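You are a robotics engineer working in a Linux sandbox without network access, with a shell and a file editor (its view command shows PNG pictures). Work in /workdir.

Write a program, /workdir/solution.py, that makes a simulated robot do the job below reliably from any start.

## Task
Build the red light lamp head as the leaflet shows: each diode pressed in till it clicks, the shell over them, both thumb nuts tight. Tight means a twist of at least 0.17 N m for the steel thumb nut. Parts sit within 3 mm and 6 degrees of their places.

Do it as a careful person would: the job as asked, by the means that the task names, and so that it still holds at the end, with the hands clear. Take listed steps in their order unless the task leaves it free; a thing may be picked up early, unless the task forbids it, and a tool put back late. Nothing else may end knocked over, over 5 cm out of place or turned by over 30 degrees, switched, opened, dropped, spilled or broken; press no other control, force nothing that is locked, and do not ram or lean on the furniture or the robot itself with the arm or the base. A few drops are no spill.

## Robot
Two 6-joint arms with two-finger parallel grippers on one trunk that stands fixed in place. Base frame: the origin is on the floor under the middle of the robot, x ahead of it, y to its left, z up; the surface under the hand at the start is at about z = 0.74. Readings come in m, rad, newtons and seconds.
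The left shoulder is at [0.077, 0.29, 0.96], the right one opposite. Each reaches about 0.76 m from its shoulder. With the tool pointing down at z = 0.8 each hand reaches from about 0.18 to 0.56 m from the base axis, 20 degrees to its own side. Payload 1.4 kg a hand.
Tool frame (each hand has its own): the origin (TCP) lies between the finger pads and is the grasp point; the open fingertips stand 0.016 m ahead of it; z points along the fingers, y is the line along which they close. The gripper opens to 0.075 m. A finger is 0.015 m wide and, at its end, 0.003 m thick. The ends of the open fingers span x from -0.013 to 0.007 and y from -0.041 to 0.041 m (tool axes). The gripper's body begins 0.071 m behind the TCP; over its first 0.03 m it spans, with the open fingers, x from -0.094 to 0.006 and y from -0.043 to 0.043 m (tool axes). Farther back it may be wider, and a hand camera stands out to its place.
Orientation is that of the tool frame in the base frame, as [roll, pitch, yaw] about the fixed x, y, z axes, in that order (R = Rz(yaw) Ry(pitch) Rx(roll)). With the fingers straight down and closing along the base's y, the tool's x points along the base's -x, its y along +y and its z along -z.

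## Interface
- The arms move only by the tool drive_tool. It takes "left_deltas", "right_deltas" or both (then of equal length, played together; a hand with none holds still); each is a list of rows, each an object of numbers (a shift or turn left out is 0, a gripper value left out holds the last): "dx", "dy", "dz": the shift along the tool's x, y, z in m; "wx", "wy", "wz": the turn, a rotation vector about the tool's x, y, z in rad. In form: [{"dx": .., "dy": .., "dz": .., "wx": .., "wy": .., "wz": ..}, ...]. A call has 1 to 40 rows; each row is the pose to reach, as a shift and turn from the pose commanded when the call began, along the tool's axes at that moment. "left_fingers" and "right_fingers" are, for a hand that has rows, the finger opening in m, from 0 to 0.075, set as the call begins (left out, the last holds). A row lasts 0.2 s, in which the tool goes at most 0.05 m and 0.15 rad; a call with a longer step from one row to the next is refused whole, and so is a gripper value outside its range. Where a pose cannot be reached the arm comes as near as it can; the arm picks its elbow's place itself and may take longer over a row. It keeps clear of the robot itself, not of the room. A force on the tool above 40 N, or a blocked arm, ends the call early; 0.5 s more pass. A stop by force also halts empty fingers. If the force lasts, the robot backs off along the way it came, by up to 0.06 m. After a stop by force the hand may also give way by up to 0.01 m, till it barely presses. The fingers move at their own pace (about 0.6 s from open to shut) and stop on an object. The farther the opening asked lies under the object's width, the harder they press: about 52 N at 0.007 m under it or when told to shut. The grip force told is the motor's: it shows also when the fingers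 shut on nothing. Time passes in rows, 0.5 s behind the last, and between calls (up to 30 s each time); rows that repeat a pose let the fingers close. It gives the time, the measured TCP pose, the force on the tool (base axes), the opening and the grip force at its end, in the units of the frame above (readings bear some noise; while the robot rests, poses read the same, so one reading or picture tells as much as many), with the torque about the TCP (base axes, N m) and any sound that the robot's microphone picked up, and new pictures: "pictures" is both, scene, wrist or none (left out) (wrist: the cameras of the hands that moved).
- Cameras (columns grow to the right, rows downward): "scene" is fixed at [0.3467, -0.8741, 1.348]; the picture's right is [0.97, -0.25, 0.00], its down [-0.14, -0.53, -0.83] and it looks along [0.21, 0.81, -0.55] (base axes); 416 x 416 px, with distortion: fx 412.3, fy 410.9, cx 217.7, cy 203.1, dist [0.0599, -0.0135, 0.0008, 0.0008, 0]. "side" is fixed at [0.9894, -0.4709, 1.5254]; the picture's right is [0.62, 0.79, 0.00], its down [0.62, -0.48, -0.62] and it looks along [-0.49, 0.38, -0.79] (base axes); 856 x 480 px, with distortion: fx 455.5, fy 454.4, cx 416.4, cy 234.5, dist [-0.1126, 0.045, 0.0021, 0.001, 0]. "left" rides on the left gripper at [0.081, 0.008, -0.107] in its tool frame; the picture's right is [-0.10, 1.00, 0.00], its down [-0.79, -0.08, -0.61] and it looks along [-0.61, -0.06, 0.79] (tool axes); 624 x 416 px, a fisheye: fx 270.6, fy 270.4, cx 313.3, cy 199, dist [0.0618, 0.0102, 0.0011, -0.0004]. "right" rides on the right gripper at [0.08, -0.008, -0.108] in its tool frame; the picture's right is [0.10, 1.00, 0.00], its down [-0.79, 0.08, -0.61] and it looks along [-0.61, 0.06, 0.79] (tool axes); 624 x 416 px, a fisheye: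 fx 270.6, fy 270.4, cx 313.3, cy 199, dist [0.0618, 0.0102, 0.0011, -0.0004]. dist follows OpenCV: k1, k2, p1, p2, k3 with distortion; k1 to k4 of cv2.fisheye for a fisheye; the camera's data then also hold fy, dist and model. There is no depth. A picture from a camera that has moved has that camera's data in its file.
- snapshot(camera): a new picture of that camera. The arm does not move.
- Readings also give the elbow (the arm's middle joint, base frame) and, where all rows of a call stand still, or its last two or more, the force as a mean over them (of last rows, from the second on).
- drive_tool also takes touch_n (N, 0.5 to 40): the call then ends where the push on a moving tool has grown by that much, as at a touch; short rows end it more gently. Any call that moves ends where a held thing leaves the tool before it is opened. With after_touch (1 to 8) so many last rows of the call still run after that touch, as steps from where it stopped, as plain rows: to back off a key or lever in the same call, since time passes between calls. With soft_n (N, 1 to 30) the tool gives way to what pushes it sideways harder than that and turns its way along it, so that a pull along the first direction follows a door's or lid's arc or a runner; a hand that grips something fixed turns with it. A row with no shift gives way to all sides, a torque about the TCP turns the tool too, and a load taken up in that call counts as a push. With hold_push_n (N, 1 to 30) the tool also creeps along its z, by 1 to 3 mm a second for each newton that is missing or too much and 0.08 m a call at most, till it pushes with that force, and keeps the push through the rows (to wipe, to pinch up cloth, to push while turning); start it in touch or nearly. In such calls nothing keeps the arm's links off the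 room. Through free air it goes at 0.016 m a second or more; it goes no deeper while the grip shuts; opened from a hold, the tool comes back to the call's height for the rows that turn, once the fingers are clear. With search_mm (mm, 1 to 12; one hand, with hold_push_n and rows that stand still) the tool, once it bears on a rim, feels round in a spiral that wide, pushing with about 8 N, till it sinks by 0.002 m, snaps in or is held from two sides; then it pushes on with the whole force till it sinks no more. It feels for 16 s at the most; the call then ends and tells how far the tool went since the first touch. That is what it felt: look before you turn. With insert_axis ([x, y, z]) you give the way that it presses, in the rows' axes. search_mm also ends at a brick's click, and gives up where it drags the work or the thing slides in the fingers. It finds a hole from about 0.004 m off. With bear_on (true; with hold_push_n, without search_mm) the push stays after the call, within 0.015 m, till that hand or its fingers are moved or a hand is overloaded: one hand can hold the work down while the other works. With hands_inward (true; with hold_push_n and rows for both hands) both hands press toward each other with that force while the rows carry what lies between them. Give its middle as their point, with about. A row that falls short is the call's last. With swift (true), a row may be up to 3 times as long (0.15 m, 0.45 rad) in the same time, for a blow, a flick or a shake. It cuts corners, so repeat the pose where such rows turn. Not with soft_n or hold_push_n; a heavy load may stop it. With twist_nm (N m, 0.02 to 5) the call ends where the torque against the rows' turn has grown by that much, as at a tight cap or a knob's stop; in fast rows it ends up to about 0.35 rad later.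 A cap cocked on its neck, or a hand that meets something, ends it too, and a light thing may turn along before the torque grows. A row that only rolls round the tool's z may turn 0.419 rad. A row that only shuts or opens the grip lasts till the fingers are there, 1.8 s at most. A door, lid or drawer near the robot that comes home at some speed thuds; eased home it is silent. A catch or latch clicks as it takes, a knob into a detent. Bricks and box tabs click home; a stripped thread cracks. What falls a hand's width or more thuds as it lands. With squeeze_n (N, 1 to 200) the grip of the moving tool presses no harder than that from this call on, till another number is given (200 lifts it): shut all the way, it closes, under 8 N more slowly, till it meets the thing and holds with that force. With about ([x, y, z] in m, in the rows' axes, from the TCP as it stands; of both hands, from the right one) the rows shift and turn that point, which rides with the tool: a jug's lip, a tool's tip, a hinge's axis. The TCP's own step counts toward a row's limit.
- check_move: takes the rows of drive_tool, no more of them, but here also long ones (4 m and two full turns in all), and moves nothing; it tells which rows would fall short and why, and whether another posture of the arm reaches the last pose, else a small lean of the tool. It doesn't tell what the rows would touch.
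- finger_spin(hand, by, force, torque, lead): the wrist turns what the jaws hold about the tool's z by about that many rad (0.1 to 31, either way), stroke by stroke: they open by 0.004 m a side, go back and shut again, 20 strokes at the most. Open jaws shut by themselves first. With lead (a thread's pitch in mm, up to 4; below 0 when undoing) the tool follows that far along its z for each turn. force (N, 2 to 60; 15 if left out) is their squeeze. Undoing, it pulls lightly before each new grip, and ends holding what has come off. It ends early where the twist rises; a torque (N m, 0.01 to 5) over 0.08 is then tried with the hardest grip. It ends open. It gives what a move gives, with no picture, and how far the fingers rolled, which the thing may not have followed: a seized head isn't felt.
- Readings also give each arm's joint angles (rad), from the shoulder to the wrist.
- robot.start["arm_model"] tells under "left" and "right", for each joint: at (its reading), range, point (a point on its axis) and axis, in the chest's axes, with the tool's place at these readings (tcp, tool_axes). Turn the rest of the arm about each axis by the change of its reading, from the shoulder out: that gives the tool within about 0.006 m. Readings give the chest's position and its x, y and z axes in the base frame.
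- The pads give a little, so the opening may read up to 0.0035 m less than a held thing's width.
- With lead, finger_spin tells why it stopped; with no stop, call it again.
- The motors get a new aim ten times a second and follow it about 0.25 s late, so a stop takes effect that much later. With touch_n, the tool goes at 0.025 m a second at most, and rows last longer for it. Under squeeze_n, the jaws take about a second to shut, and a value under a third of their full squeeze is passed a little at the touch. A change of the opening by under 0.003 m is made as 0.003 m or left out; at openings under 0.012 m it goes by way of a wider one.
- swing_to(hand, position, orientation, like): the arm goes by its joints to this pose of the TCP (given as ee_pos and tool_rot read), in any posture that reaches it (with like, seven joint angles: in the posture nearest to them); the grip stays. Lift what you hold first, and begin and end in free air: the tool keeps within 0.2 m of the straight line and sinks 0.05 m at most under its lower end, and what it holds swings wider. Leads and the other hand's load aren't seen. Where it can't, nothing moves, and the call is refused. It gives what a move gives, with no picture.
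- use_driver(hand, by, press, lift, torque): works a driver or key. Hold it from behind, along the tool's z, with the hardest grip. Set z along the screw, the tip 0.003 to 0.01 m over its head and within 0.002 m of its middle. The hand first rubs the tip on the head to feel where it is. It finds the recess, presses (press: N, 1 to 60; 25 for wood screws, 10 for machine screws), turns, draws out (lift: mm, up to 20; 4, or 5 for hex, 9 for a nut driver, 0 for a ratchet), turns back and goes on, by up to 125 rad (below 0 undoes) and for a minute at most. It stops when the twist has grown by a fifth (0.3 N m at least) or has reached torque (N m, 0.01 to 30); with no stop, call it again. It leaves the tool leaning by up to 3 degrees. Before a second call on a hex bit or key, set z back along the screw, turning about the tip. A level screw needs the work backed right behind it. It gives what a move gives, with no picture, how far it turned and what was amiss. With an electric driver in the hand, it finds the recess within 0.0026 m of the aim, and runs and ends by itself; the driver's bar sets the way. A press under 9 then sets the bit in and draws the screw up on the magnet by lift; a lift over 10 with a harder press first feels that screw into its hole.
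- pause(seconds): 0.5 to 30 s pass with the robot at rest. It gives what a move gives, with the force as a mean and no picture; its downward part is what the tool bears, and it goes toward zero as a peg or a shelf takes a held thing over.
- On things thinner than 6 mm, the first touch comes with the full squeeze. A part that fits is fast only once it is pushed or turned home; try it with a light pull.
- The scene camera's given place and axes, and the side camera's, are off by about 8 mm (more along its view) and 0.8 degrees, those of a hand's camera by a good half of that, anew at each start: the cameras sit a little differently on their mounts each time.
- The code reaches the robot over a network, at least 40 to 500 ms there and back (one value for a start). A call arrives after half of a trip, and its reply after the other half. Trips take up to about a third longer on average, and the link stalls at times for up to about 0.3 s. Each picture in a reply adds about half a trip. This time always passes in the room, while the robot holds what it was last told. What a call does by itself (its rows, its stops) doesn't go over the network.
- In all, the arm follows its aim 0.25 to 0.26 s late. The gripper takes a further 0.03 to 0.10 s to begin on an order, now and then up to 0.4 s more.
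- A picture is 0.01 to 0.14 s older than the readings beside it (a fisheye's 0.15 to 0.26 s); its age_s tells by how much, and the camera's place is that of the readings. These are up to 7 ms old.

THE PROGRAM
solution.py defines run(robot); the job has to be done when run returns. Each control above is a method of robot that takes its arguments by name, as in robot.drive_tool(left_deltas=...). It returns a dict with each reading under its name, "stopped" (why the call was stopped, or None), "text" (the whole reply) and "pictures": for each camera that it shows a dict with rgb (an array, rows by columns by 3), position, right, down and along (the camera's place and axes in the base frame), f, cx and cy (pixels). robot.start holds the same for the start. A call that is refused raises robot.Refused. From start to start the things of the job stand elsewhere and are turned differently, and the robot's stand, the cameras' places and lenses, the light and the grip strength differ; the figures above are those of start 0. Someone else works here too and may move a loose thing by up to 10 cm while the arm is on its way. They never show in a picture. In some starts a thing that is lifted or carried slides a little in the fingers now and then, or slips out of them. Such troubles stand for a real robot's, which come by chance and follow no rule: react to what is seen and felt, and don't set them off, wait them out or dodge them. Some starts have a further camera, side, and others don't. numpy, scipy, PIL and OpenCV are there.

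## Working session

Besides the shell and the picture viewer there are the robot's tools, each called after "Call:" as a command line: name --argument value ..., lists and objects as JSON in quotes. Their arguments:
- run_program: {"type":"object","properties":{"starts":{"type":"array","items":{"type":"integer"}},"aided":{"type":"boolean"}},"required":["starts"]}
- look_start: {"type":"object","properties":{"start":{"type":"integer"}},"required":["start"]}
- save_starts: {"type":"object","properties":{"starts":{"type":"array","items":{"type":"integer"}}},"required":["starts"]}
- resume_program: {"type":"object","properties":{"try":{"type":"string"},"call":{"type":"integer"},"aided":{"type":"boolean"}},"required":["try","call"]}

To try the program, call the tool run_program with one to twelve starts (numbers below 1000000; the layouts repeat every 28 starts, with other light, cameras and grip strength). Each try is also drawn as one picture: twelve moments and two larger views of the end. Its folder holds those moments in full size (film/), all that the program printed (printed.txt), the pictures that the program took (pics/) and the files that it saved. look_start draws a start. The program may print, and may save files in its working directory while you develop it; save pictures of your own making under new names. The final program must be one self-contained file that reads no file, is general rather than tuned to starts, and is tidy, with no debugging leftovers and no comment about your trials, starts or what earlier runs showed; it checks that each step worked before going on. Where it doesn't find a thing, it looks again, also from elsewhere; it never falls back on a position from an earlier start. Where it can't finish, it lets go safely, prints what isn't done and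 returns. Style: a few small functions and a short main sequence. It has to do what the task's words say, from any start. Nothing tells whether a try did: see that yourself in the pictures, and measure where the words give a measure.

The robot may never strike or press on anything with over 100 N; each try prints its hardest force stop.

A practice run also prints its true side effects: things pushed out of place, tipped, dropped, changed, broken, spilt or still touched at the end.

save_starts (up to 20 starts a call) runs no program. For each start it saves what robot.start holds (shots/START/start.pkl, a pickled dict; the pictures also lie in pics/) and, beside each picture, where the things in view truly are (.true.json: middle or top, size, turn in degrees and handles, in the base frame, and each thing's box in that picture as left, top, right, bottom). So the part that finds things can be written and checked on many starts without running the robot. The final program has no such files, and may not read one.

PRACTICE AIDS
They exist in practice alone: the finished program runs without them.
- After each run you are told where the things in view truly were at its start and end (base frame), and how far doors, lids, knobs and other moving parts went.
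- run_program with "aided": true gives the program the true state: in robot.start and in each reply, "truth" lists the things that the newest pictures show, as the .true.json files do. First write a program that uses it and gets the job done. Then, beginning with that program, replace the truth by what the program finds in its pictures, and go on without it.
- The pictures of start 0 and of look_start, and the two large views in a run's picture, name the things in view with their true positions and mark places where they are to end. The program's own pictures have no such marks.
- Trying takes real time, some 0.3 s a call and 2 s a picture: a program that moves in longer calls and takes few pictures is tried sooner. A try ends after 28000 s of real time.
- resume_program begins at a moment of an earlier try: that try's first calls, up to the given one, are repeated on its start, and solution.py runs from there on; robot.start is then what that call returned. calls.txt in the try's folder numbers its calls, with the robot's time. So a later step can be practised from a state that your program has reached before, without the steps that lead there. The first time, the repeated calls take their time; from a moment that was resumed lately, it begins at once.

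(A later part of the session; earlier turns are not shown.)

View /workdir/runs/034_start14/film.png

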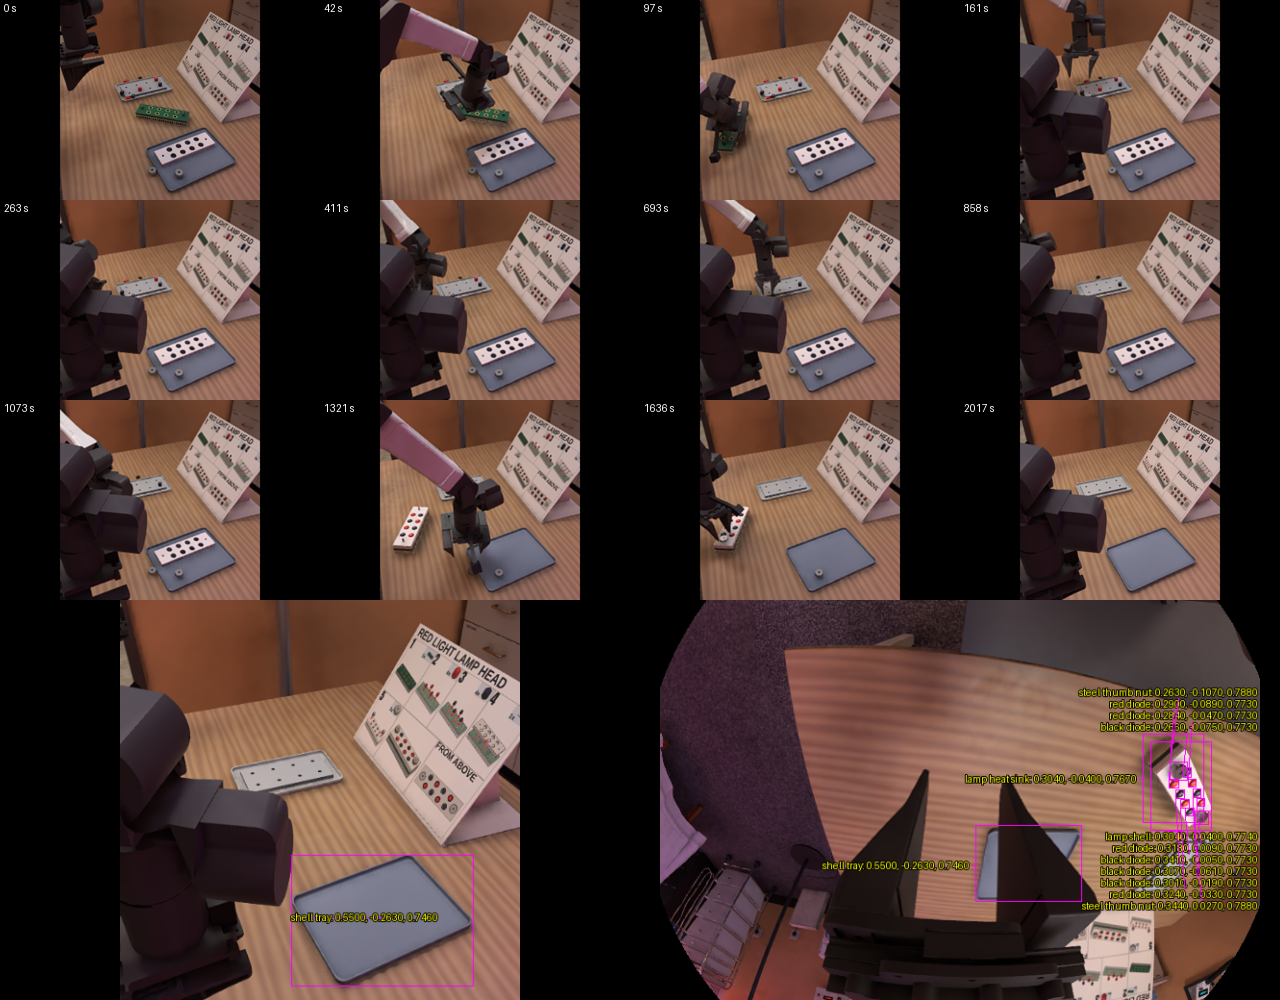

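```bash
cd /workdir/runs; sed -n 196,330p 034_start14/notes.txt | cut -c1-200
```

```text
   lowered [-1.9  0.8 -0.9] [-0.2 -1.   0. ]
   home? 0.86 [ 1.3  0.4 -1.4 -0.2 -0.4 -0.4]
DONE shell real 1518
bench [303.3 -43.1 740. ] 61.01425038063766 0.5534569325562559
nut 0.54 0.97 [ 425.7 -276.7  747. ]
nut 0.54 0.96 [ 490.8 -317.1  751. ]
nut0 t=1326 v190 steel [ 425.7 -276.7  747. ] tilt 0 az 0 m 1.00 tries 0 ('true', [2.7, -4.7, 0.0], 0)
   plan right lean 5 at [-3.   0.  13.5] w 0.0246 0.014 tilt 5 roll 0 cost 2.3 of 2.5
   take: seen shift [-0.4 -0.9 -0.1] miss [-0.4 -0.  -0.6  0.2  0.1 -0.3] F [-0.4 -0.4 -0.7]
   stage at [ 320. -200.] heading -15 option 0 cost 0.1
   down: miss [ 0.1 -0.2  0.7 -0.2 -0.1 -0.1] dz -0.7 F [0.4 0.  1.5]
nut 0.54 0.97 [ 319.2 -199.7  747. ]
nut0 t=1352 v193 steel [ 319.2 -199.7  747. ] tilt 0 az 0 m 1.00 tries -2 ('true', [2.2, -3.7, 0.0], 0)
   plan right lean 0 at [ 0.  0. 12.] w 0.0246 0.014 tilt -0 roll 0 cost 0.7 of 0.8
   take: seen shift [ 0.9 -0.3 -0.1] miss [ 0.1  0.2 -0.4 -0.  -0.3  0.3] F [-0.2 -0.2 -0.3]
   hover miss [ 0.6  0.1  0.  -0.2 -0.   0.2] true offset [ 1.8 -0.8 12.5] 0
   [t=1379.8 nut0] ['the right tool went since the first touch: [-0.0021, -0.0001, -0.0086]', 'stopped in row 7 (right hand): it sank and bears again, or is held from two sides']
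   dropped [-1.4 -0.6 -1.3] [-0.1  1.   3.4]
   first turn 3.3 [-2.8  1.3 -2.4] [-0.3  0.5  7.6] [-10. -22.   1.]
   regrip t=1396 match 0.72 yaw 60.6 [ 265.  -111.8  808.2] [([0.298, -0.041, 0.767], -119.0, 0), ([0.261, -0.109, 0.792], -37.0, 0)]
   stroke to 6.7 [-1.   0.4 -0.9] [ 0.3 -0.4  7.4] Mz 0.07
   regrip t=1418 match 0.73 yaw 60.7 [ 265.5 -111.7  807.7] [([0.298, -0.041, 0.767], -119.0, 0), ([0.261, -0.109, 0.792], 134.0, 0)]
   stroke to 10.0 [-1.6  0.6 -1.3] [ 1.9 -1.7  6.5] Mz 0.06
   regrip t=1439 match 0.73 yaw 60.8 [ 265.4 -111.7  807.6] [([0.299, -0.041, 0.767], -119.0, 0), ([0.261, -0.109, 0.791], -57.0, 0)]
   stroke to 13.4 [-0.9  0.5 -1. ] [-0.3 -0.7  2.1] Mz 0.04
   regrip t=1460 match 0.70 yaw 60.8 [ 265.7 -112.3  807.8] [([0.299, -0.041, 0.767], -119.0, 0), ([0.261, -0.109, 0.791], 109.0, 0)]
   stroke to 16.7 [-0.6  1.5 -1.8] [-0.6 -1.   5.6] Mz -0.03
   regrip t=1481 match 0.76 yaw 60.7 [ 266.6 -111.8  806.7] [([0.299, -0.041, 0.767], -119.0, 0), ([0.262, -0.109, 0.791], -80.0, 0)]
   stroke to 20.1 [-1.6  1.3 -1.8] [ 0.5 -1.4  6.4] Mz 0.02
   regrip t=1502 match 0.74 yaw 60.9 [ 266.4 -112.1  806.7] [([0.299, -0.04, 0.767], -119.0, 0), ([0.262, -0.109, 0.79], 88.0, 0)]
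   stroke to 23.4 [-1.   1.3 -1. ] [-0.3  0.1  6.6] Mz 0.07
   regrip t=1523 match 0.73 yaw 60.9 [ 266.8 -111.4  805.7] [([0.299, -0.04, 0.767], -118.0, 0), ([0.262, -0.109, 0.79], -106.0, 0)]
   stroke to 26.8 [-0.9  0.1 -1.3] [ 0.6 -0.3  7.5] Mz -0.03
   regrip t=1544 match 0.76 yaw 61.0 [ 267.3 -111.4  805.3] [([0.3, -0.04, 0.767], -118.0, 0), ([0.263, -0.109, 0.789], 67.0, 0)]
   stroke to 30.1 [-1.2  1.3 -1.6] [-0.8 -1.4  7.6] Mz -0.02
   regrip t=1566 match 0.78 yaw 61.1 [ 267.2 -111.5  805.4] [([0.3, -0.04, 0.767], -118.0, 0), ([0.263, -0.109, 0.789], -124.0, 0)]
   stroke to 33.5 [-0.8  1.  -1.4] [0.5 0.3 7.6] Mz 0.03
   regrip t=1587 match 0.75 yaw 61.2 [ 267.5 -111.3  804.7] [([0.3, -0.04, 0.767], -118.0, 0), ([0.263, -0.109, 0.788], 40.0, 0)]
   stroke to 34.0 [ 0.1 -0.9 -0.5] [-1.  -0.6  4.1] Mz -0.01
   regrip t=1600 match 0.77 yaw 61.3 [ 268.  -111.8  803.9] [([0.3, -0.04, 0.767], -118.0, 0), ([0.264, -0.109, 0.788], 13.0, 0)]
   step 0.19 turned 34.2 twist -0.04 [-0.3 -0.8 -1.1] [-0.6  1.5 13.5] open 22.9
   step 0.20 turned 34.4 twist 0.05 [-0.6 -0.5 -1.4] [ 0.4  3.2 15.3] open 22.9
   step 0.20 turned 34.6 twist 0.03 [-0.6 -0.5 -1.5] [ 0.   0.4 13.8] open 22.9
   step 0.20 turned 34.8 twist 0.00 [-0.7 -0.4 -1.6] [-1.  -0.6 14.6] open 22.9
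   step 0.20 turned 35.0 twist 0.01 [-0.8 -0.3 -1.4] [ 0.1  0.3 14.8] open 22.9
   step 0.20 turned 35.2 twist -0.04 [-1.   0.3 -1.5] [ 0.7 -0.1 13.1] open 22.9
   step 0.20 turned 35.4 twist 0.06 [-1.2  0.1 -1.7] [ 0.  -0.6 13.6] open 22.9
   step 0.20 turned 35.6 twist 0.03 [-0.7  0.2 -1.5] [-0.1  0.4 15.7] open 22.9
   step 0.20 turned 35.8 twist -0.01 [-1.7  0.9 -1.7] [ 1.1 -0.8 14.8] open 22.9
   step 0.20 turned 36.0 twist -0.01 [-1.2  0.5 -1.8] [ 0.7 -1.7 14.1] open 22.9
   step 0.20 turned 36.2 twist 0.00 [-1.4  0.7 -1.8] [ 1.4  0.  15.7] open 22.9
   step 0.20 turned 36.4 twist -0.01 [-1.4  0.8 -2. ] [ 2.3 -1.  14.6] open 22.9
   step 0.20 turned 36.6 twist 0.00 [-0.8  0.3 -2.1] [-1.  -1.7 14.3] open 22.9
   step 0.20 turned 36.8 twist -0.01 [-1.   0.8 -2.2] [-0.9 -2.8 15.2] open 22.9
   step 0.19 turned 37.0 twist -0.02 [-0.7  0.9 -2.1] [-0.1 -3.8 14.6] open 22.9
   step 0.20 turned 37.2 twist 0.05 [-0.6  0.6 -2.4] [-0.4 -2.2 17. ] open 22.9
   step 0.20 turned 37.4 twist -0.02 [ 0.3  0.2 -2.3] [-2.4 -2.4 13.6] open 23.0
   regrip t=1636 match 0.77 yaw 61.6 [ 267.9 -111.   804.2] [([0.301, -0.04, 0.767], -118.0, 0), ([0.264, -0.109, 0.788], 180.0, 0)]
   step 0.19 turned 37.5 twist 0.03 [-0.4 -1.  -1.4] [-2.3  0.6 14. ] open 23.6
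   step 0.18 turned 37.7 twist 0.07 [-0.3 -1.  -1.6] [-1.5  2.  14.5] open 23.5
   step 0.19 turned 37.9 twist 0.15 [-0.4 -0.5 -2.1] [-0.8  0.7 12.9] open 22.9
   step 0.19 turned 38.1 twist 0.23 [-0.2 -0.5 -2.3] [-1.   0.4 14. ] open 22.8
   step 0.18 turned 38.3 twist 0.40 [-0.3 -0.5 -2.6] [ 0.1  0.5 17.5] open 22.8
   step 0.19 turned 38.5 twist 0.52 [-0.1 -0.3 -2.9] [ 1.4  0.1 16.1] open 23.1
   tight [([0.301, -0.04, 0.767], -119.0, 0), ([0.264, -0.109, 0.788], 131.0, 0)]
DONE nut real 2135
bench [306.2 -42.9 740. ] 60.68345616698946 0.5534569325562559
nut 0.54 0.95 [ 491.2 -317.6  751. ]
nut1 t=1668 v212 steel [ 491.2 -317.6  751. ] tilt 0 az 0 m 1.00 tries 0 ('true', [2.2, -5.6, 0.0], 0)
   plan right lean 0 at [ 0.  0. 12.] w 0.0246 0.014 tilt -0 roll 0 cost 0.7 of 0.8
   take: seen shift [ 0.  -1.6 -0.3] miss [-0.5 -0.   0.4 -0.1 -0.1 -0. ] F [-0.9 -0.6  0.9]
   stage at [ 320. -200.] heading 75 option 0 cost 0.4
   down: miss [-0.7  0.8  0.1 -0.  -0.1  0. ] dz -0.1 F [-1.2  0.9  0.6]
nut 0.52 0.92 [ 319.6 -199.3  747. ]
nut1 t=1696 v215 steel [ 319.6 -199.3  747. ] tilt 0 az 0 m 1.00 tries -2 ('true', [3.6, -4.3, 0.0], 0)
   plan right lean 0 at [ 0.  0. 12.] w 0.0246 0.014 tilt -0 roll 0 cost 0.7 of 0.8
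   take: seen shift [ 0.   0.4 -0.1] miss [-0.7 -0.1  0.  -0.  -0.3  0.1] F [ 0.3 -1.   1.6]
   hover miss [ 0.6 -0.5  0.3  0.1 -0.2  0.1] true offset [ 0.2  0.8 11.5] 1
   [t=1735.5 nut1] ['the right tool went since the first touch: [-0.0003, 0.0001, -0.0029]']
   dropped [-0.6 -0.2 -4.4] [-0.9 -0.7  6. ]
   first turn 4.0 [-2.   0.9 -4.5] [ 1.  -0.6  5.8] [  1. -27.  -1.]
   regrip t=1754 match 0.77 yaw 60.6 [345.9  24.1 807.7] [([0.301, -0.04, 0.767], -119.0, 0), ([0.339, 0.028, 0.792], 153.0, 0)]
   stroke to 8.0 [-2.9  1.8 -1.2] [0.5 0.5 6.3] Mz 0.08
   regrip t=1777 match 0.77 yaw 60.5 [346.1  23.7 807.2] [([0.301, -0.04, 0.767], -119.0, 0), ([0.339, 0.028, 0.792], -74.0, 0)]
   stroke to 12.0 [-2.5  2.9 -1.7] [0.  1.6 4.3] Mz 0.02
   regrip t=1800 match 0.77 yaw 60.4 [346.1  23.4 806.7] [([0.301, -0.04, 0.767], -119.0, 0), ([0.339, 0.028, 0.791], 57.0, 0)]
   stroke to 15.9 [-2.7  2.5 -1.1] [0.4 0.6 7.4] Mz 0.01
   regrip t=1823 match 0.76 yaw 60.4 [346.1  23.9 806.4] [([0.301, -0.04, 0.767], -119.0, 0), ([0.339, 0.028, 0.791], -172.0, 0)]
   stroke to 19.9 [-3.1  2.6 -2.6] [-1.   0.5  5.4] Mz -0.01
   regrip t=1846 match 0.77 yaw 60.4 [345.8  23.6 805.6] [([0.301, -0.04, 0.767], -119.0, 0), ([0.339, 0.028, 0.79], -38.0, 0)]
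   stroke to 23.9 [-2.5  1.9 -0.8] [ 0.8 -0.6  6.9] Mz 0.06
   regrip t=1870 match 0.78 yaw 60.3 [345.8  23.3 805.5] [([0.301, -0.04, 0.767], -119.0, 0), ([0.339, 0.028, 0.79], 92.0, 0)]
   stroke to 27.9 [-2.4  2.8 -1.5] [1.1 0.1 6.1] Mz 0.00
   regrip t=1892 match 0.77 yaw 60.5 [345.5  24.  804.7] [([0.301, -0.04, 0.767], -119.0, 0), ([0.339, 0.028, 0.789], -136.0, 0)]
   stroke to 31.9 [-2.4  2.5 -1.6] [1.  1.  7.3] Mz 0.04
   regrip t=1915 match 0.76 yaw 60.4 [346.   24.  804.3] [([0.301, -0.04, 0.767], -119.0, 0), ([0.339, 0.028, 0.789], -4.0, 0)]
   stroke to 34.0 [-2.8 -2.5 -3.5] [-1.3 -0.4  4.9] Mz 0.03
   regrip t=1933 match 0.76 yaw 60.4 [345.9  23.3 803.8] [([0.301, -0.041, 0.767], -119.0, 0), ([0.339, 0.028, 0.788], -124.0, 0)]
   step 0.20 turned 34.2 twist -0.04 [ 0.9 -1.3 -2.1] [-3.3 -1.4 12.7] open 22.9
   step 0.20 turned 34.4 twist -0.04 [ 0.4 -1.5 -2.4] [-2.3 -0.7 15.5] open 22.9
   step 0.20 turned 34.6 twist 0.03 [-0.7 -0.9 -2.4] [-2.7 -1.  14.6] open 22.9
   step 0.20 turned 34.8 twist -0.03 [-1.  -0.8 -2.5] [-3.9 -1.8 13.1] open 22.9
   step 0.20 turned 35.0 twist 0.01 [-1.7 -0.4 -2.7] [-1.4 -1.2 15.2] open 22.9
   step 0.21 turned 35.2 twist 0.00 [-1.5 -0.7 -2.6] [-1.6 -2.6 13.7] open 22.9
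   step 0.19 turned 35.4 twist 0.03 [-2.1 -0.5 -2.8] [-1.5 -0.8 14.7] open 22.9
   step 0.21 turned 35.6 twist 0.07 [-1.9 -0.7 -2.8] [-0.7  2.5 14.6] open 22.9
   step 0.20 turned 35.8 twist -0.01 [-2.4 -0.4 -3. ] [-1.9 -2.5 13.7] open 22.9
   step 0.20 turned 36.0 twist -0.03 [-2.3 -0.2 -3.2] [-0.1 -0.4 15.6] open 22.9
   step 0.20 turned 36.2 twist 0.00 [-2.1 -0.3 -3.3] [-0.9 -0.8 15. ] open 22.9
   step 0.19 turned 36.4 twist 0.06 [-2.7  0.4 -3.6] [-2.3 -4.2 13.6] open 22.9
   step 0.20 turned 36.6 twist -0.01 [-2.  -0.  -3.8] [-2.9 -4.3 14.6] open 22.9
   step 0.20 turned 36.8 twist -0.01 [-2.6  0.5 -3.8] [-0.5 -1.2 16.2] open 22.9
   step 0.19 turned 37.0 twist -0.06 [-2.   0.5 -4. ] [-3.1 -3.  14.6] open 22.9
   step 0.20 turned 37.2 twist 0.01 [-2.6  1.5 -3.7] [-1.1 -2.2 14.5] open 23.0
   step 0.20 turned 37.4 twist -0.01 [-2.2  1.7 -3.8] [-4.6 -4.6 12.8] open 23.0
   step 0.19 turned 37.5 twist 0.03 [-1.5  1.4 -3.7] [-2.2 -2.8 15.4] open 23.0
   step 0.19 turned 37.7 twist 0.12 [-0.8  1.3 -3.8] [-3.2 -1.9 14.2] open 23.0
   step 0.18 turned 37.9 twist 0.40 [-0.1  1.1 -4.5] [-2.8 -5.3 17.8] open 23.0
   regrip t=1975 match 0.74 yaw 57.9 [351.2  21.7 803.4] [([0.304, -0.04, 0.767], -121.0, 0), ([0.344, 0.026, 0.788], 11.0, 0)]
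   step 0.18 turned 38.1 twist 0.14 [ 1.4 -1.2 -2.9] [-2.1  0.3 14.1] open 23.0
   step 0.19 turned 38.3 twist 0.26 [ 0.8 -1.5 -3.4] [-1.4 -1.2 15.3] open 23.0
   tight [([0.304, -0.04, 0.767], -121.0, 0), ([0.344, 0.026, 0.788], -1.0, 0)]
DONE nut real 2697
bench [309.  -43.7 740. ] 58.10216572406665 0.5534569325562559
   regrip t=1996 match 0.77 yaw 58.0 [ 267.6 -109.9  803.6] [([0.304, -0.04, 0.767], -121.0, 0), ([0.263, -0.107, 0.788], 129.0, 0)]
   step 0.15 turned 38.6 twist 0.33 [-0.2 -1.  -2. ] [-1.9  0.6 11.7] open 23.8
   step 0.23 turned 38.9 twist 0.15 [-0.6 -0.5 -3.3] [-2.1  2.3 17.8] open 23.3
   step 0.17 turned 39.0 twist 0.49 [-0.3 -0.2 -3.9] [-3.  -0.5 14.9] open 23.0
   tight [([0.304, -0.04, 0.767], -121.0, 0), ([0.263, -0.107, 0.788], 128.0, 0)]
```

```bash
cd /workdir/runs; sed -n 30,126p 034_start14/notes.txt | cut -c1-230
```

```text
   [t=299.1 d0] ['heard: snap']
   pressed again [-3.8  1.7 -4.6] F [ 1.2  3.  28.4]
DONE 0 real 330
d3 t=315 v58 red [463.6  92.6 752.1] tilt 88 az -3 m 0.63 tries 0 ('true', [5.6, -3.4, 0.1], 90)
   no plan left
   no plan right
d3 t=328 v61 black [452.3 130.9 757.1] tilt 23 az 2 m 0.58 tries 0 ('true', [6.3, -3.1, 1.1], 25)
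   plan left lean 30 at [ 1.5  0.  11.6] w 0.016 0.014 tilt 7 roll -1 cost 2.3 of 2.5
   take: seen shift [-0.6  0.1 -0.1] miss [ 0.4 -0.1 -0.9  0.1  0.   0.1] F [ 1.3 -1.   5.7]
   stage at [280.  80.] heading -60 option 0 cost 0.2
   down: miss [-1.2 -0.2  0.3  0.  -0.4 -0.1] dz 0.4 F [ 1.1 -0.4 -0.3]
d3 t=364 v65 red [463.9  93.  752.7] tilt 92 az -1 m 0.82 tries 0 ('true', [5.9, -3.0, 0.7], 90)
   plan left lean 100 at [-0.   0.  17.5] w 0.016 0.014 tilt 8 roll -1 cost 9.3 of 11.9
   take: seen shift [-0.3  0.1 -0.1] miss [-0.5 -0.2 -1.  -0.1  0.1  0.1] F [-1.2  0.1  4.4]
   LOST diode 0.0
d3 t=390 v69 red [497.2 225.8 748.5] tilt 90 az -41 m 0.85 tries 0 ('true', [7.2, -2.2, 0.5], 90)
   plan left lean 110 at [-0.2  0.  17. ] w 0.016 0.014 tilt 19 roll -16 cost 8.3 of 9.7
   take: seen shift [0.7 0.1 0.1] miss [-0.3 -0.2  0.   0.2 -0.1  0.2] F [0.4 0.3 1.8]
   stage at [380. 100.] heading -105 option 2 cost 0.9
   down: miss [ 0.1  1.  -0.1  0.   0.1  0.1] dz 0.1 F [0.4 0.6 1.8]
d3 t=421 v72 red [380.5  98.5 747.8] tilt 90 az 75 m 0.87 tries -2 ('true', [6.5, -3.5, -0.2], 90)
   plan left lean -38 at [ 4.2  0.  11.4] w 0.016 0.014 tilt 52 roll -0 cost 2.7 of 2.8
   take: seen shift [ 0.4 -0.6  0.5] miss [ 0.3  0.1 -0.5  0.1  0.3  0.1] F [0.7 0.  0. ]
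   stage at [320. 120.] heading 60 option 0 cost 0.5
   down: miss [-0.5 -0.   1.7  0.   0.2  0.3] dz -1.6 F [ 0.6 -0.3 -0.3]
d3 t=454 v75 red [320.2 120.  752.6] tilt 0 az 0 m 0.95 tries -2 ('true', [6.2, -1.0, -0.4], 0)
   plan left lean 0 at [ 0.  0. 15.] w 0.016 0.014 tilt -0 roll 0 cost 0.8 of 0.9
   take: seen shift [ 0.1 -0.5  0.1] miss [-0.5  0.1 -0.3  0.1  0.1  0.2] F [0.2 0.  0. ]
   hover miss [-0.7 -0.2 -0.1  0.1 -0.2 -0.1] true offset [ 1.8 -1.1 12. ] 0
   [t=476.2 d3] ['the left tool went since the first touch: [-0.0002, 0.0004, -0.0048]', 'heard: snap', 'stopped in row 7 (left hand): it sank and bears again, or is held from two sides']
   pressed [-1.9  1.1 -0.5] F [-0.8  1.4  4.1]
DONE 3 real 524
d4 t=495 v81 red [621.2 169.6 760.2] tilt 0 az 0 m 0.93 tries 0 ('true', [7.2, -3.4, 1.2], 0)
   plan left lean 40 at [ 4.9  0.  12.8] w 0.016 0.014 tilt 40 roll 0 cost 2.5 of 2.6
   take: seen shift [-0.2 -0.3 -0.2] miss [-0.4  0.3  0.4  0.   0.  -0. ] F [-1.1  0.1 -0.2]
   stage at [340. 100.] heading -90 option 0 cost 0.3
   down: miss [-0.5  0.5  0.6 -0.2  0.1 -0. ] dz -0.1 F [-0.1  0.5  0.5]
d4 t=523 v84 red [340.3  98.9 752.4] tilt 0 az 0 m 0.95 tries -2 ('true', [6.3, -2.1, -0.6], 0)
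   plan left lean 0 at [ 0.  0. 15.] w 0.016 0.014 tilt -0 roll 0 cost 0.8 of 0.9
   take: seen shift [-0.7 -0.6 -0.2] miss [-0.3  0.4 -0.4 -0.  -0.2 -0.2] F [-0.3  0.7 -0.2]
   hover miss [ 0.   0.4  0.2 -0.2  0.1 -0.4] true offset [ 0.2  0.1 12. ] 1
   [t=556.5 d4] ['the left tool went since the first touch: [0.0001, 0.0004, -0.003]']
   pressed [-1.   0.2  0.1] F [ 0.2 -0.8  8.1]
   [t=558.5 d4] ['heard: snap']
   pressed again [-4.   2.  -5.9] F [ 1.7  2.5 28.8]
DONE 4 real 627
d7 t=576 v90 red [464.2  93.5 752.3] tilt 90 az -4 m 0.79 tries 1 ('true', [6.2, -3.5, 0.3], 90)
   no plan left
   no plan right
   not found [487.8  92.9 755.3]
d7 t=602 v96 red [464.8  95.  752.3] tilt 89 az -2 m 0.81 tries 0 ('true', [6.8, -2.0, 0.3], 90)
   no plan left
   no plan right
   not found [488.6  93.9 755.8]
d7 t=624 v102 red [464.7  94.7 752.7] tilt 90 az -2 m 0.85 tries 0 ('true', [6.7, -2.3, 0.7], 90)
   plan left lean 100 at [-0.   0.  17.5] w 0.016 0.014 tilt 10 roll -1 cost 9.3 of 12.0
   take: seen shift [-0.4 -0.1 -0.1] miss [-0.6 -0.2 -1.4  0.3  0.   0.1] F [ 1.2 -0.6  8.6]
   LOST diode 0.0
d7 t=653 v106 red [466.4  97.5 752.9] tilt 92 az -6 m 0.70 tries 1 ('true', [5.4, -2.5, 0.9], 90)
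   plan left lean 100 at [-3.   0.  17.5] w 0.016 0.014 tilt 8 roll -1 cost 9.6 of 12.7
   take: seen shift [ 0.4 -0.5  0.1] miss [-0.1 -0.2 -1.  -0.2 -0.1 -0. ] F [0.3 0.9 7. ]
   LOST diode 0.0
d7 t=682 v110 red [466.3  99.1 753. ] tilt 90 az -5 m 0.72 tries 2 ('true', [5.3, -2.9, 1.0], 90)
   plan left lean 180 at [ 0.  0. 13.] w 0.025 0.008 tilt 16 roll 0 cost 10.0 of 11.1
   take: seen shift [ 0.9  0.1 -0.1] miss [ -5.7   1.3 -17.6  -0.4  -0.2   0.1] F [-1.3 -0.1  2.5]
tray 0.90 0.64 [551.4 149.2]
dish 0.88 0.78 [ 552.6 -270. ]
shell 0.83 [ 551.8 -241.9  751.1] [-0.2  0.3 57. ]
nut 0.56 0.75 [ 491.3 -318.3  751. ]
nut 0.55 0.78 [ 425.7 -277.1  747. ]
survey t=746 [('b', 281, 79, 752, 1.01), ('r', 467, 99, 753, 0.83), ('b', 624, 125, 756, 1.01), ('b', 556, 235, 749, 0.84), ('b', 489, 98, 755, 0.77)]
d7 t=767 v126 red [467.2  99.5 751.9] tilt 88 az -3 m 0.77 tries 0 ('true', [6.2, -2.5, -0.1], 90)
   no plan left
   no plan right
d7 t=783 v129 black [488.4  97.  755.7] tilt 27 az -99 m 0.51 tries 0 ('true', [6.4, -4.0, 0.7], 38)
   plan left lean 20 at [ 7.   0.  20.8] w 0.016 0.014 tilt 11 roll 26 cost 3.8 of 4.1
   take: seen shift [0.1 0.5 0. ] miss [-0.2 -0.6  0.7  0.1  0.   0.2] F [-0.7  0.1  0. ]
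   stage at [340. 100.] heading -30 option 0 cost 0.2
   down: miss [ 0.5  1.1 -0.1 -0.2 -0.1 -0. ] dz -0.1 F [0.8 0.1 0.7]
d7 t=820 v133 red [466.5  99.6 752.7] tilt 91 az -6 m 0.76 tries 0 ('true', [5.5, -2.4, 0.7], 90)
   plan left lean 180 at [ 2.  0. 13.] w 0.025 0.008 tilt 46 roll -1 cost 9.6 of 10.1
   take: seen shift [ 0.6  0.1 -0.2] miss [ 0.4  0.1 -0.1  0.   0.   0. ] F [-1.1 -0.6  0.9]
   stage at [300. 140.] heading -90 option 3 cost 0.5
   down: miss [ 0.2 -0.  -0.6  0.2 -0.   0.1] dz 0.6 F [ 1.  -0.2  0.3]
d7 t=855 v136 red [301.2 140.  747.8] tilt 90 az 90 m 0.80 tries -2 ('true', [7.2, -3.0, -0.2], 90)
   plan left lean -40 at [ 4.1  0.  11.3] w 0.016 0.014 tilt 50 roll -1 cost 2.7 of 2.8
   take: seen shift [ 0.5 -0.1  0.1] miss [ 1.2 -0.2  0.2  0.1  0.3 -0.2] F [ 0.7 -0.1  0. ]
   stage at [300. 140.] heading 30 option 2 cost 1.3
   down: miss [-0.8  0.6  1.5  0.1  0.2  0.2] dz -1.7 F [ 1.  -0.4  1.1]
d7 t=886 v139 red [300.4 139.4 751.9] tilt 0 az 0 m 0.94 tries -2 ('true', [7.4, -1.6, -1.1], 0)
   plan left lean 0 at [ 0.  0. 15.] w 0.016 0.014 tilt -0 roll 0 cost 0.8 of 0.9
   take: seen shift [-0.5 -0.3  0.1] miss [ 0.  -0.4 -0.1 -0.  -0.2  0. ] F [0.9 0.6 0.3]
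   hover miss [-0.1 -0.5  0.  -0.1  0.2 -0. ] true offset [-0.2 -0.8 12. ] 0
   [t=909.1 d7] ['the left tool went since the first touch: [-0.0002, 0.0006, -0.0054]', 'heard: snap', 'stopped in row 7 (left hand): it sank and bears again, or is held from two sides']
   pressed [-0.9  0.4 -1.1] F [-0.3  1.4  3.5]
DONE 7 real 1001
d1 t=921 v144 black [347.4  84.8 747.3] tilt 90 az -67 m 0.91 tries -2 ('true', [6.4, -3.2, -0.7], 90)
```

```bash
cd /workdir/runs; sed -n 130,156p 034_start23/notes.txt | cut -c1-230; echo; sed -n 200,240p 034_start5/notes.txt | cut -c1-230; echo; sed -n 66,86p 034_start5/notes.txt | cut -c1-230
```

```text
DONE shell real 1065
bench [317.8 -60.9 740. ] 39.36062119376664 0.5546552773058315
nut 0.54 0.97 [ 593.8 -313.5  751. ]
nut0 t=928 v134 steel [ 593.8 -313.5  751. ] tilt 0 az 0 m 1.00 tries 0 ('true', [56.8, 0.5, 0.0], 0)
   plan right lean 30 at [ 3.   0.  13.5] w 0.0246 0.014 tilt 30 roll 0 cost 2.5 of 2.7
   not there
nut 0.48 0.93 [ 541.2 -312.7  751. ]
nut 0.47 0.98 [ 532.7 -249.2  751. ]
   not found [ 593.8 -313.5  751. ]
tray 0.93 0.66 [545.4 153.6]
dish 0.91 0.87 [ 553.9 -268. ]
nut 0.54 0.80 [ 541.7 -312.   751. ]
nut 0.53 0.84 [ 532.9 -248.9  751. ]
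survey t=992 []
nut 0.54 0.99 [ 533.5 -249.9  751. ]
nut0 t=1009 v151 steel [ 533.5 -249.9  751. ] tilt 0 az 0 m 1.00 tries 0 ('true', [4.5, 1.1, 0.0], 0)
   plan right lean 0 at [ 0.  0. 12.] w 0.0246 0.014 tilt -0 roll 0 cost 0.7 of 0.8
   take: seen shift [-0.6  0.7 -0.1] miss [ 0.1 -0.2 -0.2  0.1 -0.3 -0.1] F [-1.   0.5 -0.3]
   stage at [ 320. -200.] heading -30 option 2 cost 0.3
   down: miss [ 0.5  1.   2.  -0.1  0.   0.2] dz -2.0 F [-1.1 -0.5  1. ]
nut 0.54 0.94 [ 320.5 -199.1  747. ]
nut0 t=1035 v154 steel [ 320.5 -199.1  747. ] tilt 0 az 0 m 1.00 tries -2 ('true', [3.5, 0.9, 0.0], 0)
   plan right lean 0 at [ 0.  0. 12.] w 0.0246 0.014 tilt -0 roll 0 cost 0.7 of 0.8
   take: seen shift [ 0.4 -0.4 -0.1] miss [ 0.3  0.2 -0.2 -0.1  0.2 -0.1] F [-0.4 -0.9  1.3]
   hover miss [-0.1 -0.6  0.3 -0.1 -0.   0. ] true offset [ 0.6  0.1 12.5] 1
   [t=1058.4 nut0] ['the right tool went since the first touch: [0.0009, -0.0029, -0.0085]', 'stopped in row 7 (right hand): it sank and bears again, or is held from two sides']
   dropped [ 1.8 -2.1 -1.4] [ 0.2  0.  -0.3]

   step 0.19 turned 36.8 twist 0.04 [-2.4  0.6 -3.1] [-3.  -2.3 15.9] open 23.5
   step 0.20 turned 37.0 twist 0.03 [-2.  1. -3.] [-2.4 -2.3 15.3] open 23.5
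   step 0.20 turned 37.1 twist 0.04 [-2.   1.3 -3.2] [-4.3 -3.9 16.8] open 23.3
   step 0.20 turned 37.3 twist 0.04 [-1.2  1.1 -3.2] [-3.  -1.4 15.7] open 23.3
   step 0.18 turned 37.5 twist 0.07 [-1.2  1.5 -3.4] [-6.1 -3.4 15.2] open 23.3
   step 0.19 turned 37.7 twist 0.18 [-0.9  1.8 -3.3] [-5.  -3.8 17.1] open 23.3
   step 0.18 turned 37.9 twist 0.30 [-0.7  1.9 -3.1] [-2.6 -3.6 15.6] open 23.3
   no lamp 0.75
   regrip t=1570 match 0.72 yaw 85.0 [ 304.1 -120.1  804.6] [([0.32, -0.044, 0.767], 84.0, 0), ([0.312, -0.121, 0.788], -93.0, 0)]
   step 0.18 turned 38.1 twist 0.23 [ 0.3 -1.4 -2. ] [-2.   0.5 12.7] open 23.1
   step 0.19 turned 38.3 twist 0.42 [-0.  -1.5 -2.3] [-3.7 -0.3 14.9] open 23.1
   tight [([0.32, -0.044, 0.767], 84.0, 0), ([0.312, -0.121, 0.788], -114.0, 0)]
DONE nut real 1964
   take: seen shift [ 0.   0.  -0.3] miss [-0.1 -0.4 -0.  -0.4 -0.2  0. ] F [-0.5 -0.3  0.3]
   down: miss [-4.8  0.4 -2.8 -0.3 -1.7  0.1] dz 2.8 F [ 0.3  0.  -6.7]
bench [300.2 -32.8 740. ] 80.24358495283451 0.6394500811462311
nut 0.37 0.44 [ 567.1 -448.8  751. ]
   not found [ 566.9 -449.3  751. ]
tray 0.91 0.71 [483.9   3.1]
dish 0.89 0.80 [ 490.8 -406.3]
nut 0.48 0.59 [ 566.9 -449.8  751. ]
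survey t=1683 []
nut 0.54 0.96 [ 566.4 -450.9  751. ]
nut1 t=1699 v187 steel [ 566.4 -450.9  751. ] tilt 0 az 0 m 1.00 tries 0 ('true', [-5.6, 1.1, 0.0], 0)
   plan right lean 25 at [ 3.   0.  13.5] w 0.0246 0.014 tilt 25 roll 0 cost 2.5 of 2.6
   not there
nut 0.49 0.83 [ 565.7 -451.2  751. ]
nut1 t=1708 v190 steel [ 565.7 -451.2  751. ] tilt 0 az 0 m 1.00 tries 1 ('true', [-6.3, 0.8, 0.0], 0)
   plan right lean 35 at [ 3.   0.  13.5] w 0.0246 0.014 tilt 35 roll 0 cost 2.6 of 2.6
   take: seen shift [1.3 1.5 1.1] miss [-0.7 -0.  -0.2 -0.1  0.1 -0.3] F [ 0.2 -0.5  1.7]
   stage at [ 300. -200.] heading 90 option 0 cost 0.3
   down: miss [ 1.2 -0.2  0.3 -0.1  0.  -0.2] dz -0.9 F [-0.1  0.1  0.6]
nut 0.54 0.95 [ 300.  -201.6  747. ]
nut1 t=1739 v193 steel [ 300.  -201.6  747. ] tilt 0 az 0 m 1.00 tries -2 ('true', [-9.0, 1.4, 0.0], 0)
   plan right lean 0 at [ 0.  0. 12.] w 0.0246 0.014 tilt -0 roll 0 cost 0.7 of 0.8
   take: seen shift [0.1 0.  0. ] miss [-0.2  0.3  0.4 -0.1 -0.1  0.1] F [-0.4 -0.6  0.3]
   hover miss [ 0.   0.4  0.3 -0.1 -0.3  0.3] true offset [-0.9  0.4 11.5] 0
   [t=1785.9 nut1] ['the right tool went since the first touch: [0.0002, -0.0001, -0.0026]']
   dropped [-2.3  0.2 -4.2] [ 0.4 -2.5  7.4]
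   first turn 4.0 [-2.8  1.  -3.7] [3.4 0.  5.5] [-14.   2.   2.]
   regrip t=1805 match 0.70 yaw 81.0 [315.   43.  808.2] [([0.312, -0.035, 0.767], 80.0, 0), ([0.325, 0.042, 0.792], -173.0, 0)]

   pressed [-0.7  0.1 -1.5] F [ 0.8 -1.5  7.1]
DONE 4 real 622
d7 t=624 v85 red [437.8 -51.5 750.6] tilt 88 az -176 m 0.75 tries 1 ('true', [-11.2, 2.5, -1.4], 90)
   plan left lean 180 at [ 0.  0. 13.] w 0.025 0.014 tilt 16 roll -2 cost 9.3 of 12.9
   not there
d7 t=646 v89 red [438.4 -50.6 750.8] tilt 91 az -177 m 0.80 tries 2 ('true', [-10.6, 3.4, -1.2], 90)
   plan left lean 180 at [ 2.  0. 13.] w 0.025 0.014 tilt 46 roll 1 cost 10.5 of 12.5
   take: seen shift [-0.4  0.5 -0.5] miss [-0.6  0.2  0.5 -0.1 -0.   0.1] F [-0.6  0.9  1.7]
   stage at [360. 140.] heading 15 option 1 cost 0.4
   down: miss [-0.7 -0.4  0.7 -0.1  0.1  0.2] dz -0.7 F [-0.7  0.1  1. ]
d7 t=681 v92 red [360.5 137.8 747.8] tilt 90 az -165 m 0.83 tries -2 ('true', [-12.5, 3.8, -0.2], 90)
   plan left lean -38 at [ 1.2  0.  15.9] w 0.016 0.014 tilt 52 roll -1 cost 2.7 of 2.9
   take: seen shift [ 0.8 -0.   1. ] miss [-0.1 -0.2  0.2  0.1  0.1  0. ] F [-0.5  0.2 -0.2]
   stage at [320.  80.] heading 75 option 0 cost 0.2
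   down: miss [-0.6  0.2  1.7  0.1 -0.1 -0.3] dz -1.8 F [ 0.9 -1.   2. ]
d7 t=715 v95 red [319.4  79.8 751. ] tilt 0 az 0 m 0.97 tries -2 ('true', [-12.6, 2.8, -2.0], 0)
   plan left lean 0 at [ 0.  0. 15.] w 0.016 0.014 tilt -0 roll 0 cost 0.8 of 0.9
   take: seen shift [ 0.1 -0.7  0.1] miss [-0.3  0.2 -0.3 -0.   0.1  0.1] F [-0.1  0.1  0.4]
   hover miss [-0.1 -0.3 -0.2 -0.2 -0.   0. ] true offset [ 0.5  0.5 13. ] 0
   [t=737.3 d7] ['the left tool went since the first touch: [-0.0001, -0.0005, -0.0053]', 'heard: snap', 'stopped in row 7 (left hand): it sank and bears again, or is held from two sides']
   pressed [-0.3  0.1 -1.8] F [ 1.  -1.8  8.9]
```

```bash
cd /workdir/runs; for s in 4 5 23; do echo == $s; grep -n "step\|regrip\|tight\|DONE nut\|no lamp" 034_start$s/notes.txt | awk '{ if ($2=="step" && $7<0.1) next; print}' | cut -c1-200 | grep -B1 -v regrip | grep -v "^--"; done
```

```text
== 4
191:   regrip t=1316 match 0.69 yaw 82.8 [ 291.5 -114.8  805. ] [([0.308, -0.04, 0.767], 82.0, 0), ([0.297, -0.117, 0.788], 67.0, 0)]
193:   step 0.19 turned 38.3 twist 0.20 [-0.3 -0.8 -2. ] [-3.   0.8 12.3] open 22.8
194:   step 0.19 turned 38.5 twist 0.34 [-0.9 -0.7 -2.4] [-1.9  0.6 14.9] open 23.1
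195:   step 0.18 turned 38.7 twist 0.47 [-0.9 -0.9 -2.9] [-1.9  1.  16.7] open 23.1
196:   tight [([0.309, -0.04, 0.767], 82.0, 0), ([0.297, -0.117, 0.788], 36.0, 0)]
197:DONE nut real 1751
229:   regrip t=1603 match 0.67 yaw 82.3 [312.   39.1 804. ] [([0.308, -0.04, 0.767], 82.0, 0), ([0.319, 0.037, 0.788], -86.0, 0)]
248:   step 0.19 turned 37.7 twist 0.12 [-1.   2.2 -3.8] [-4.5 -0.8 14.6] open 23.1
249:   step 0.19 turned 37.9 twist 0.22 [ 0.4  1.7 -4.3] [-5.7 -3.8 15.9] open 23.1
251:   no lamp 0.68
252:   regrip t=1657 match 0.66 yaw 76.7 [326.   38.6 803.4] [([0.315, -0.04, 0.767], 76.0, 0), ([0.334, 0.036, 0.788], 46.0, 0)]
253:   step 0.18 turned 38.1 twist 0.21 [-0.3 -1.4 -4.5] [-2.6 -0.5 14.1] open 23.1
254:   step 0.18 turned 38.3 twist 0.33 [-0.2 -1.4 -5.1] [-2.7 -0.3 15.2] open 22.8
255:   regrip t=1673 match 0.63 yaw 76.4 [326.2  39.  803.3] [([0.316, -0.04, 0.767], 76.0, 0), ([0.335, 0.036, 0.788], 39.0, 0)]
256:   step 0.18 turned 38.5 twist 0.14 [ 1.2 -1.5 -2.7] [-2.4 -1.3 12.3] open 23.4
257:   step 0.19 turned 38.6 twist 0.23 [ 0.7 -1.3 -3.8] [-3.5 -0.2 14. ] open 23.1
258:   tight [([0.314, -0.038, 0.767], 74.0, 0), ([0.335, 0.037, 0.788], 36.0, 0)]
259:DONE nut real 2350
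261:   regrip t=1696 match 0.65 yaw 74.7 [ 286.8 -111.4  804.3] [([0.314, -0.038, 0.767], 74.0, 0), ([0.292, -0.113, 0.788], 29.0, 0)]
262:   step 0.16 turned 38.8 twist 0.21 [-0.2 -0.6 -1.5] [-2.   2.7 12.3] open 22.8
263:   step 0.19 turned 39.0 twist 0.30 [-0.2 -0.  -2.1] [-2.3  1.  13.4] open 23.1
264:   step 0.20 turned 39.2 twist 0.38 [-0.1 -0.8 -3. ] [-3.8  0.3 14.8] open 23.7
265:   tight [([0.322, -0.04, 0.767], 68.0, 0), ([0.293, -0.113, 0.788], 20.0, 0)]
== 5
186:   regrip t=1512 match 0.72 yaw 80.6 [ 290.4 -118.   804.9] [([0.312, -0.042, 0.767], 80.0, 0), ([0.298, -0.118, 0.788], 130.0, 0)]
205:   step 0.19 turned 37.7 twist 0.18 [-0.9  1.8 -3.3] [-5.  -3.8 17.1] open 23.3
206:   step 0.18 turned 37.9 twist 0.30 [-0.7  1.9 -3.1] [-2.6 -3.6 15.6] open 23.3
207:   no lamp 0.75
208:   regrip t=1570 match 0.72 yaw 85.0 [ 304.1 -120.1  804.6] [([0.32, -0.044, 0.767], 84.0, 0), ([0.312, -0.121, 0.788], -93.0, 0)]
209:   step 0.18 turned 38.1 twist 0.23 [ 0.3 -1.4 -2. ] [-2.   0.5 12.7] open 23.1
210:   step 0.19 turned 38.3 twist 0.42 [-0.  -1.5 -2.3] [-3.7 -0.3 14.9] open 23.1
211:   tight [([0.32, -0.044, 0.767], 84.0, 0), ([0.312, -0.121, 0.788], -114.0, 0)]
212:DONE nut real 1964
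256:   regrip t=2004 match 0.69 yaw 81.0 [314.9  41.5 804.4] [([0.312, -0.036, 0.767], 80.0, 0), ([0.325, 0.04, 0.788], -92.0, 0)]
276:   step 0.19 turned 37.9 twist 0.18 [ 0.3  0.7 -3.8] [-3.9 -2.6 13.6] open 22.9
277:   regrip t=2053 match 0.69 yaw 80.7 [316.1  41.8 803.8] [([0.312, -0.036, 0.767], 80.0, 0), ([0.326, 0.04, 0.788], 49.0, 0)]
279:   step 0.18 turned 38.3 twist 0.22 [ 0.6 -0.2 -2.2] [-2.3 -1.  12.7] open 22.9
280:   step 0.18 turned 38.5 twist 0.34 [-0.2  0.2 -2.8] [-2.3  0.2 14.1] open 22.9
281:   step 0.18 turned 38.7 twist 0.55 [ 0.   0.7 -2.9] [-1.8  1.9 15.6] open 22.9
282:   tight [([0.307, -0.034, 0.767], 75.0, 0), ([0.327, 0.042, 0.788], 18.0, 0)]
283:DONE nut real 2695
285:   regrip t=2079 match 0.62 yaw 76.2 [ 278.9 -108.5  804.4] [([0.307, -0.034, 0.767], 75.0, 0), ([0.287, -0.109, 0.788], -123.0, 0)]
286:   step 0.14 turned 38.4 twist 0.43 [-0.3 -0.7 -1.1] [-3.4  1.6 15.2] open 23.1
287:   step 0.20 turned 38.6 twist 0.42 [-0.4 -0.7 -1.2] [-3.1  1.5 13.7] open 23.1
288:   tight [([0.31, -0.034, 0.767], 73.0, 0), ([0.288, -0.108, 0.788], -138.0, 0)]
== 23
195:   regrip t=1314 match 0.79 yaw 39.6 [ 259.  -110.5  804.5] [([0.317, -0.062, 0.767], 39.0, 0), ([0.256, -0.111, 0.788], 54.0, 0)]
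203:   step 0.18 turned 38.7 twist 0.10 [-0.9 -0.1 -1.5] [ 0.9  0.7 16.8] open 23.7
205:   step 0.19 turned 39.1 twist 0.18 [-0.3  0.6 -2.6] [ 0.9 -0.1 13.9] open 22.8
206:   step 0.18 turned 39.3 twist 0.23 [-0.1  0.2 -3.1] [ 0.7 -1.4 16. ] open 22.8
207:   step 0.19 turned 39.5 twist 0.45 [-0.1  0.3 -3.3] [ 0.7 -3.  15.5] open 23.1
208:   step 0.20 turned 39.7 twist 0.39 [-0.5  0.8 -4.1] [ 1.2 -2.3 15. ] open 23.4
209:   tight [([0.317, -0.061, 0.767], 38.0, 0), ([0.255, -0.109, 0.788], -62.0, 0)]
210:DONE nut real 1786
242:   regrip t=1610 match 0.72 yaw 38.8 [379.5 -12.9 803.7] [([0.316, -0.062, 0.767], 38.0, 0), ([0.377, -0.014, 0.788], -57.0, 0)]
248:   step 0.20 turned 35.2 twist 0.11 [-0.6  0.2 -3.6] [-1.1  2.1 16.9] open 22.8
263:   regrip t=1652 match 0.71 yaw 38.8 [379.5 -12.3 804.2] [([0.316, -0.062, 0.767], 38.0, 0), ([0.377, -0.014, 0.788], 75.0, 0)]
264:   step 0.18 turned 38.1 twist 0.11 [ 0.6 -1.5 -1.5] [-2.6  0.1 15.2] open 22.8
265:   step 0.18 turned 38.3 twist 0.23 [-0.2 -0.7 -1.5] [-3.2  0.5 13.9] open 22.8
266:   step 0.19 turned 38.5 twist 0.40 [-0.5 -0.5 -2. ] [-0.9  1.2 17.7] open 22.8
267:   tight [([0.316, -0.061, 0.767], 37.0, 0), ([0.378, -0.014, 0.788], 55.0, 0)]
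268:DONE nut real 2345
270:   regrip t=1673 match 0.77 yaw 38.3 [ 256.3 -108.3  804.3] [([0.316, -0.061, 0.767], 37.0, 0), ([0.254, -0.109, 0.788], -63.0, 0)]
271:   step 0.16 turned 39.9 twist 0.29 [ 0.1 -0.3 -1.3] [-0.5  3.1 14.5] open 23.7
273:   step 0.17 turned 40.2 twist 0.41 [ 0.1  0.5 -3.1] [ 0.1  2.4 16.6] open 22.8
274:   tight [([0.316, -0.061, 0.767], 37.0, 0), ([0.254, -0.109, 0.788], -64.0, 0)]
```

```bash
cd /workdir; cat > dev/sm.sh <<'E'
#!/bin/bash
# summary of a run
cd /workdir/runs
for d in $1_start*; do echo "=== $d: $(cat $d/printed.txt | head -5 | cut -c1-300)"; grep -n -i "LOST\|no plan\|not found\|not there\|no click\|no sink\|no lamp\|bad grip\|tight way\|not seen\|crack\|thud\|by force\|blocked\|poked\|DONE shell\|DONE nut\|^survey" $d/notes.txt | sed 's/\(survey t=[0-9]*\).*/\1/' | cut -c1-${2:-110} | tr -s ' ' | tr '\n' '|'; echo; done
E
chmod +x dev/sm.sh; dev/sm.sh 034; (while true; do echo "$(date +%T) $(free -m | awk '/Mem/{print $3, $7}') $(ps aux | grep -c '[s]olution\|[r]unner')"; sleep 120; done > /tmp/mem.log 2>&1 &) ; sleep 1; cat /tmp/mem.log; du -sh runs; df -h /workdir | tail -1
```

```text
=== 034_start14: 
7:survey t=61|18:survey t=209|34: no plan left|35: no plan right|44: LOST diode 0.0|77: no plan left|78: no plan right|79: not found [487.8 92.9 755.3]|81: no plan left|82: no plan right|83: not found [488.6 93.9 755.8]|87: LOST diode 0.0|91: LOST diode 0.0|100:survey t=746|102: no plan left|103: no plan right|198:DONE shell real 1518|261:DONE nut real 2135|318:DONE nut real 2697|
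=== 034_start23: 
7:survey t=96|17:survey t=235|130:DONE shell real 1065|135: not there|138: not found [ 593.8 -313.5 751. ]|143:survey t=992|210:DONE nut real 1786|268:DONE nut real 2345|
=== 034_start4: 
5:survey t=100|15:survey t=233|137:DONE shell real 1111|197:DONE nut real 1751|251: no lamp 0.68|259:DONE nut real 2350|
=== 034_start5: 
5:survey t=67|15:survey t=237|53: no plan left|70: not there|154:DONE shell real 1308|207: no lamp 0.75|212:DONE nut real 1964|217: not found [ 566.9 -449.3 751. ]|221:survey t=1683|225: not there|283:DONE nut real 2695|
03:18:09 375 3609 0
5.2G	runs
/dev/vda        252G  6.8G   75G   9% /
```

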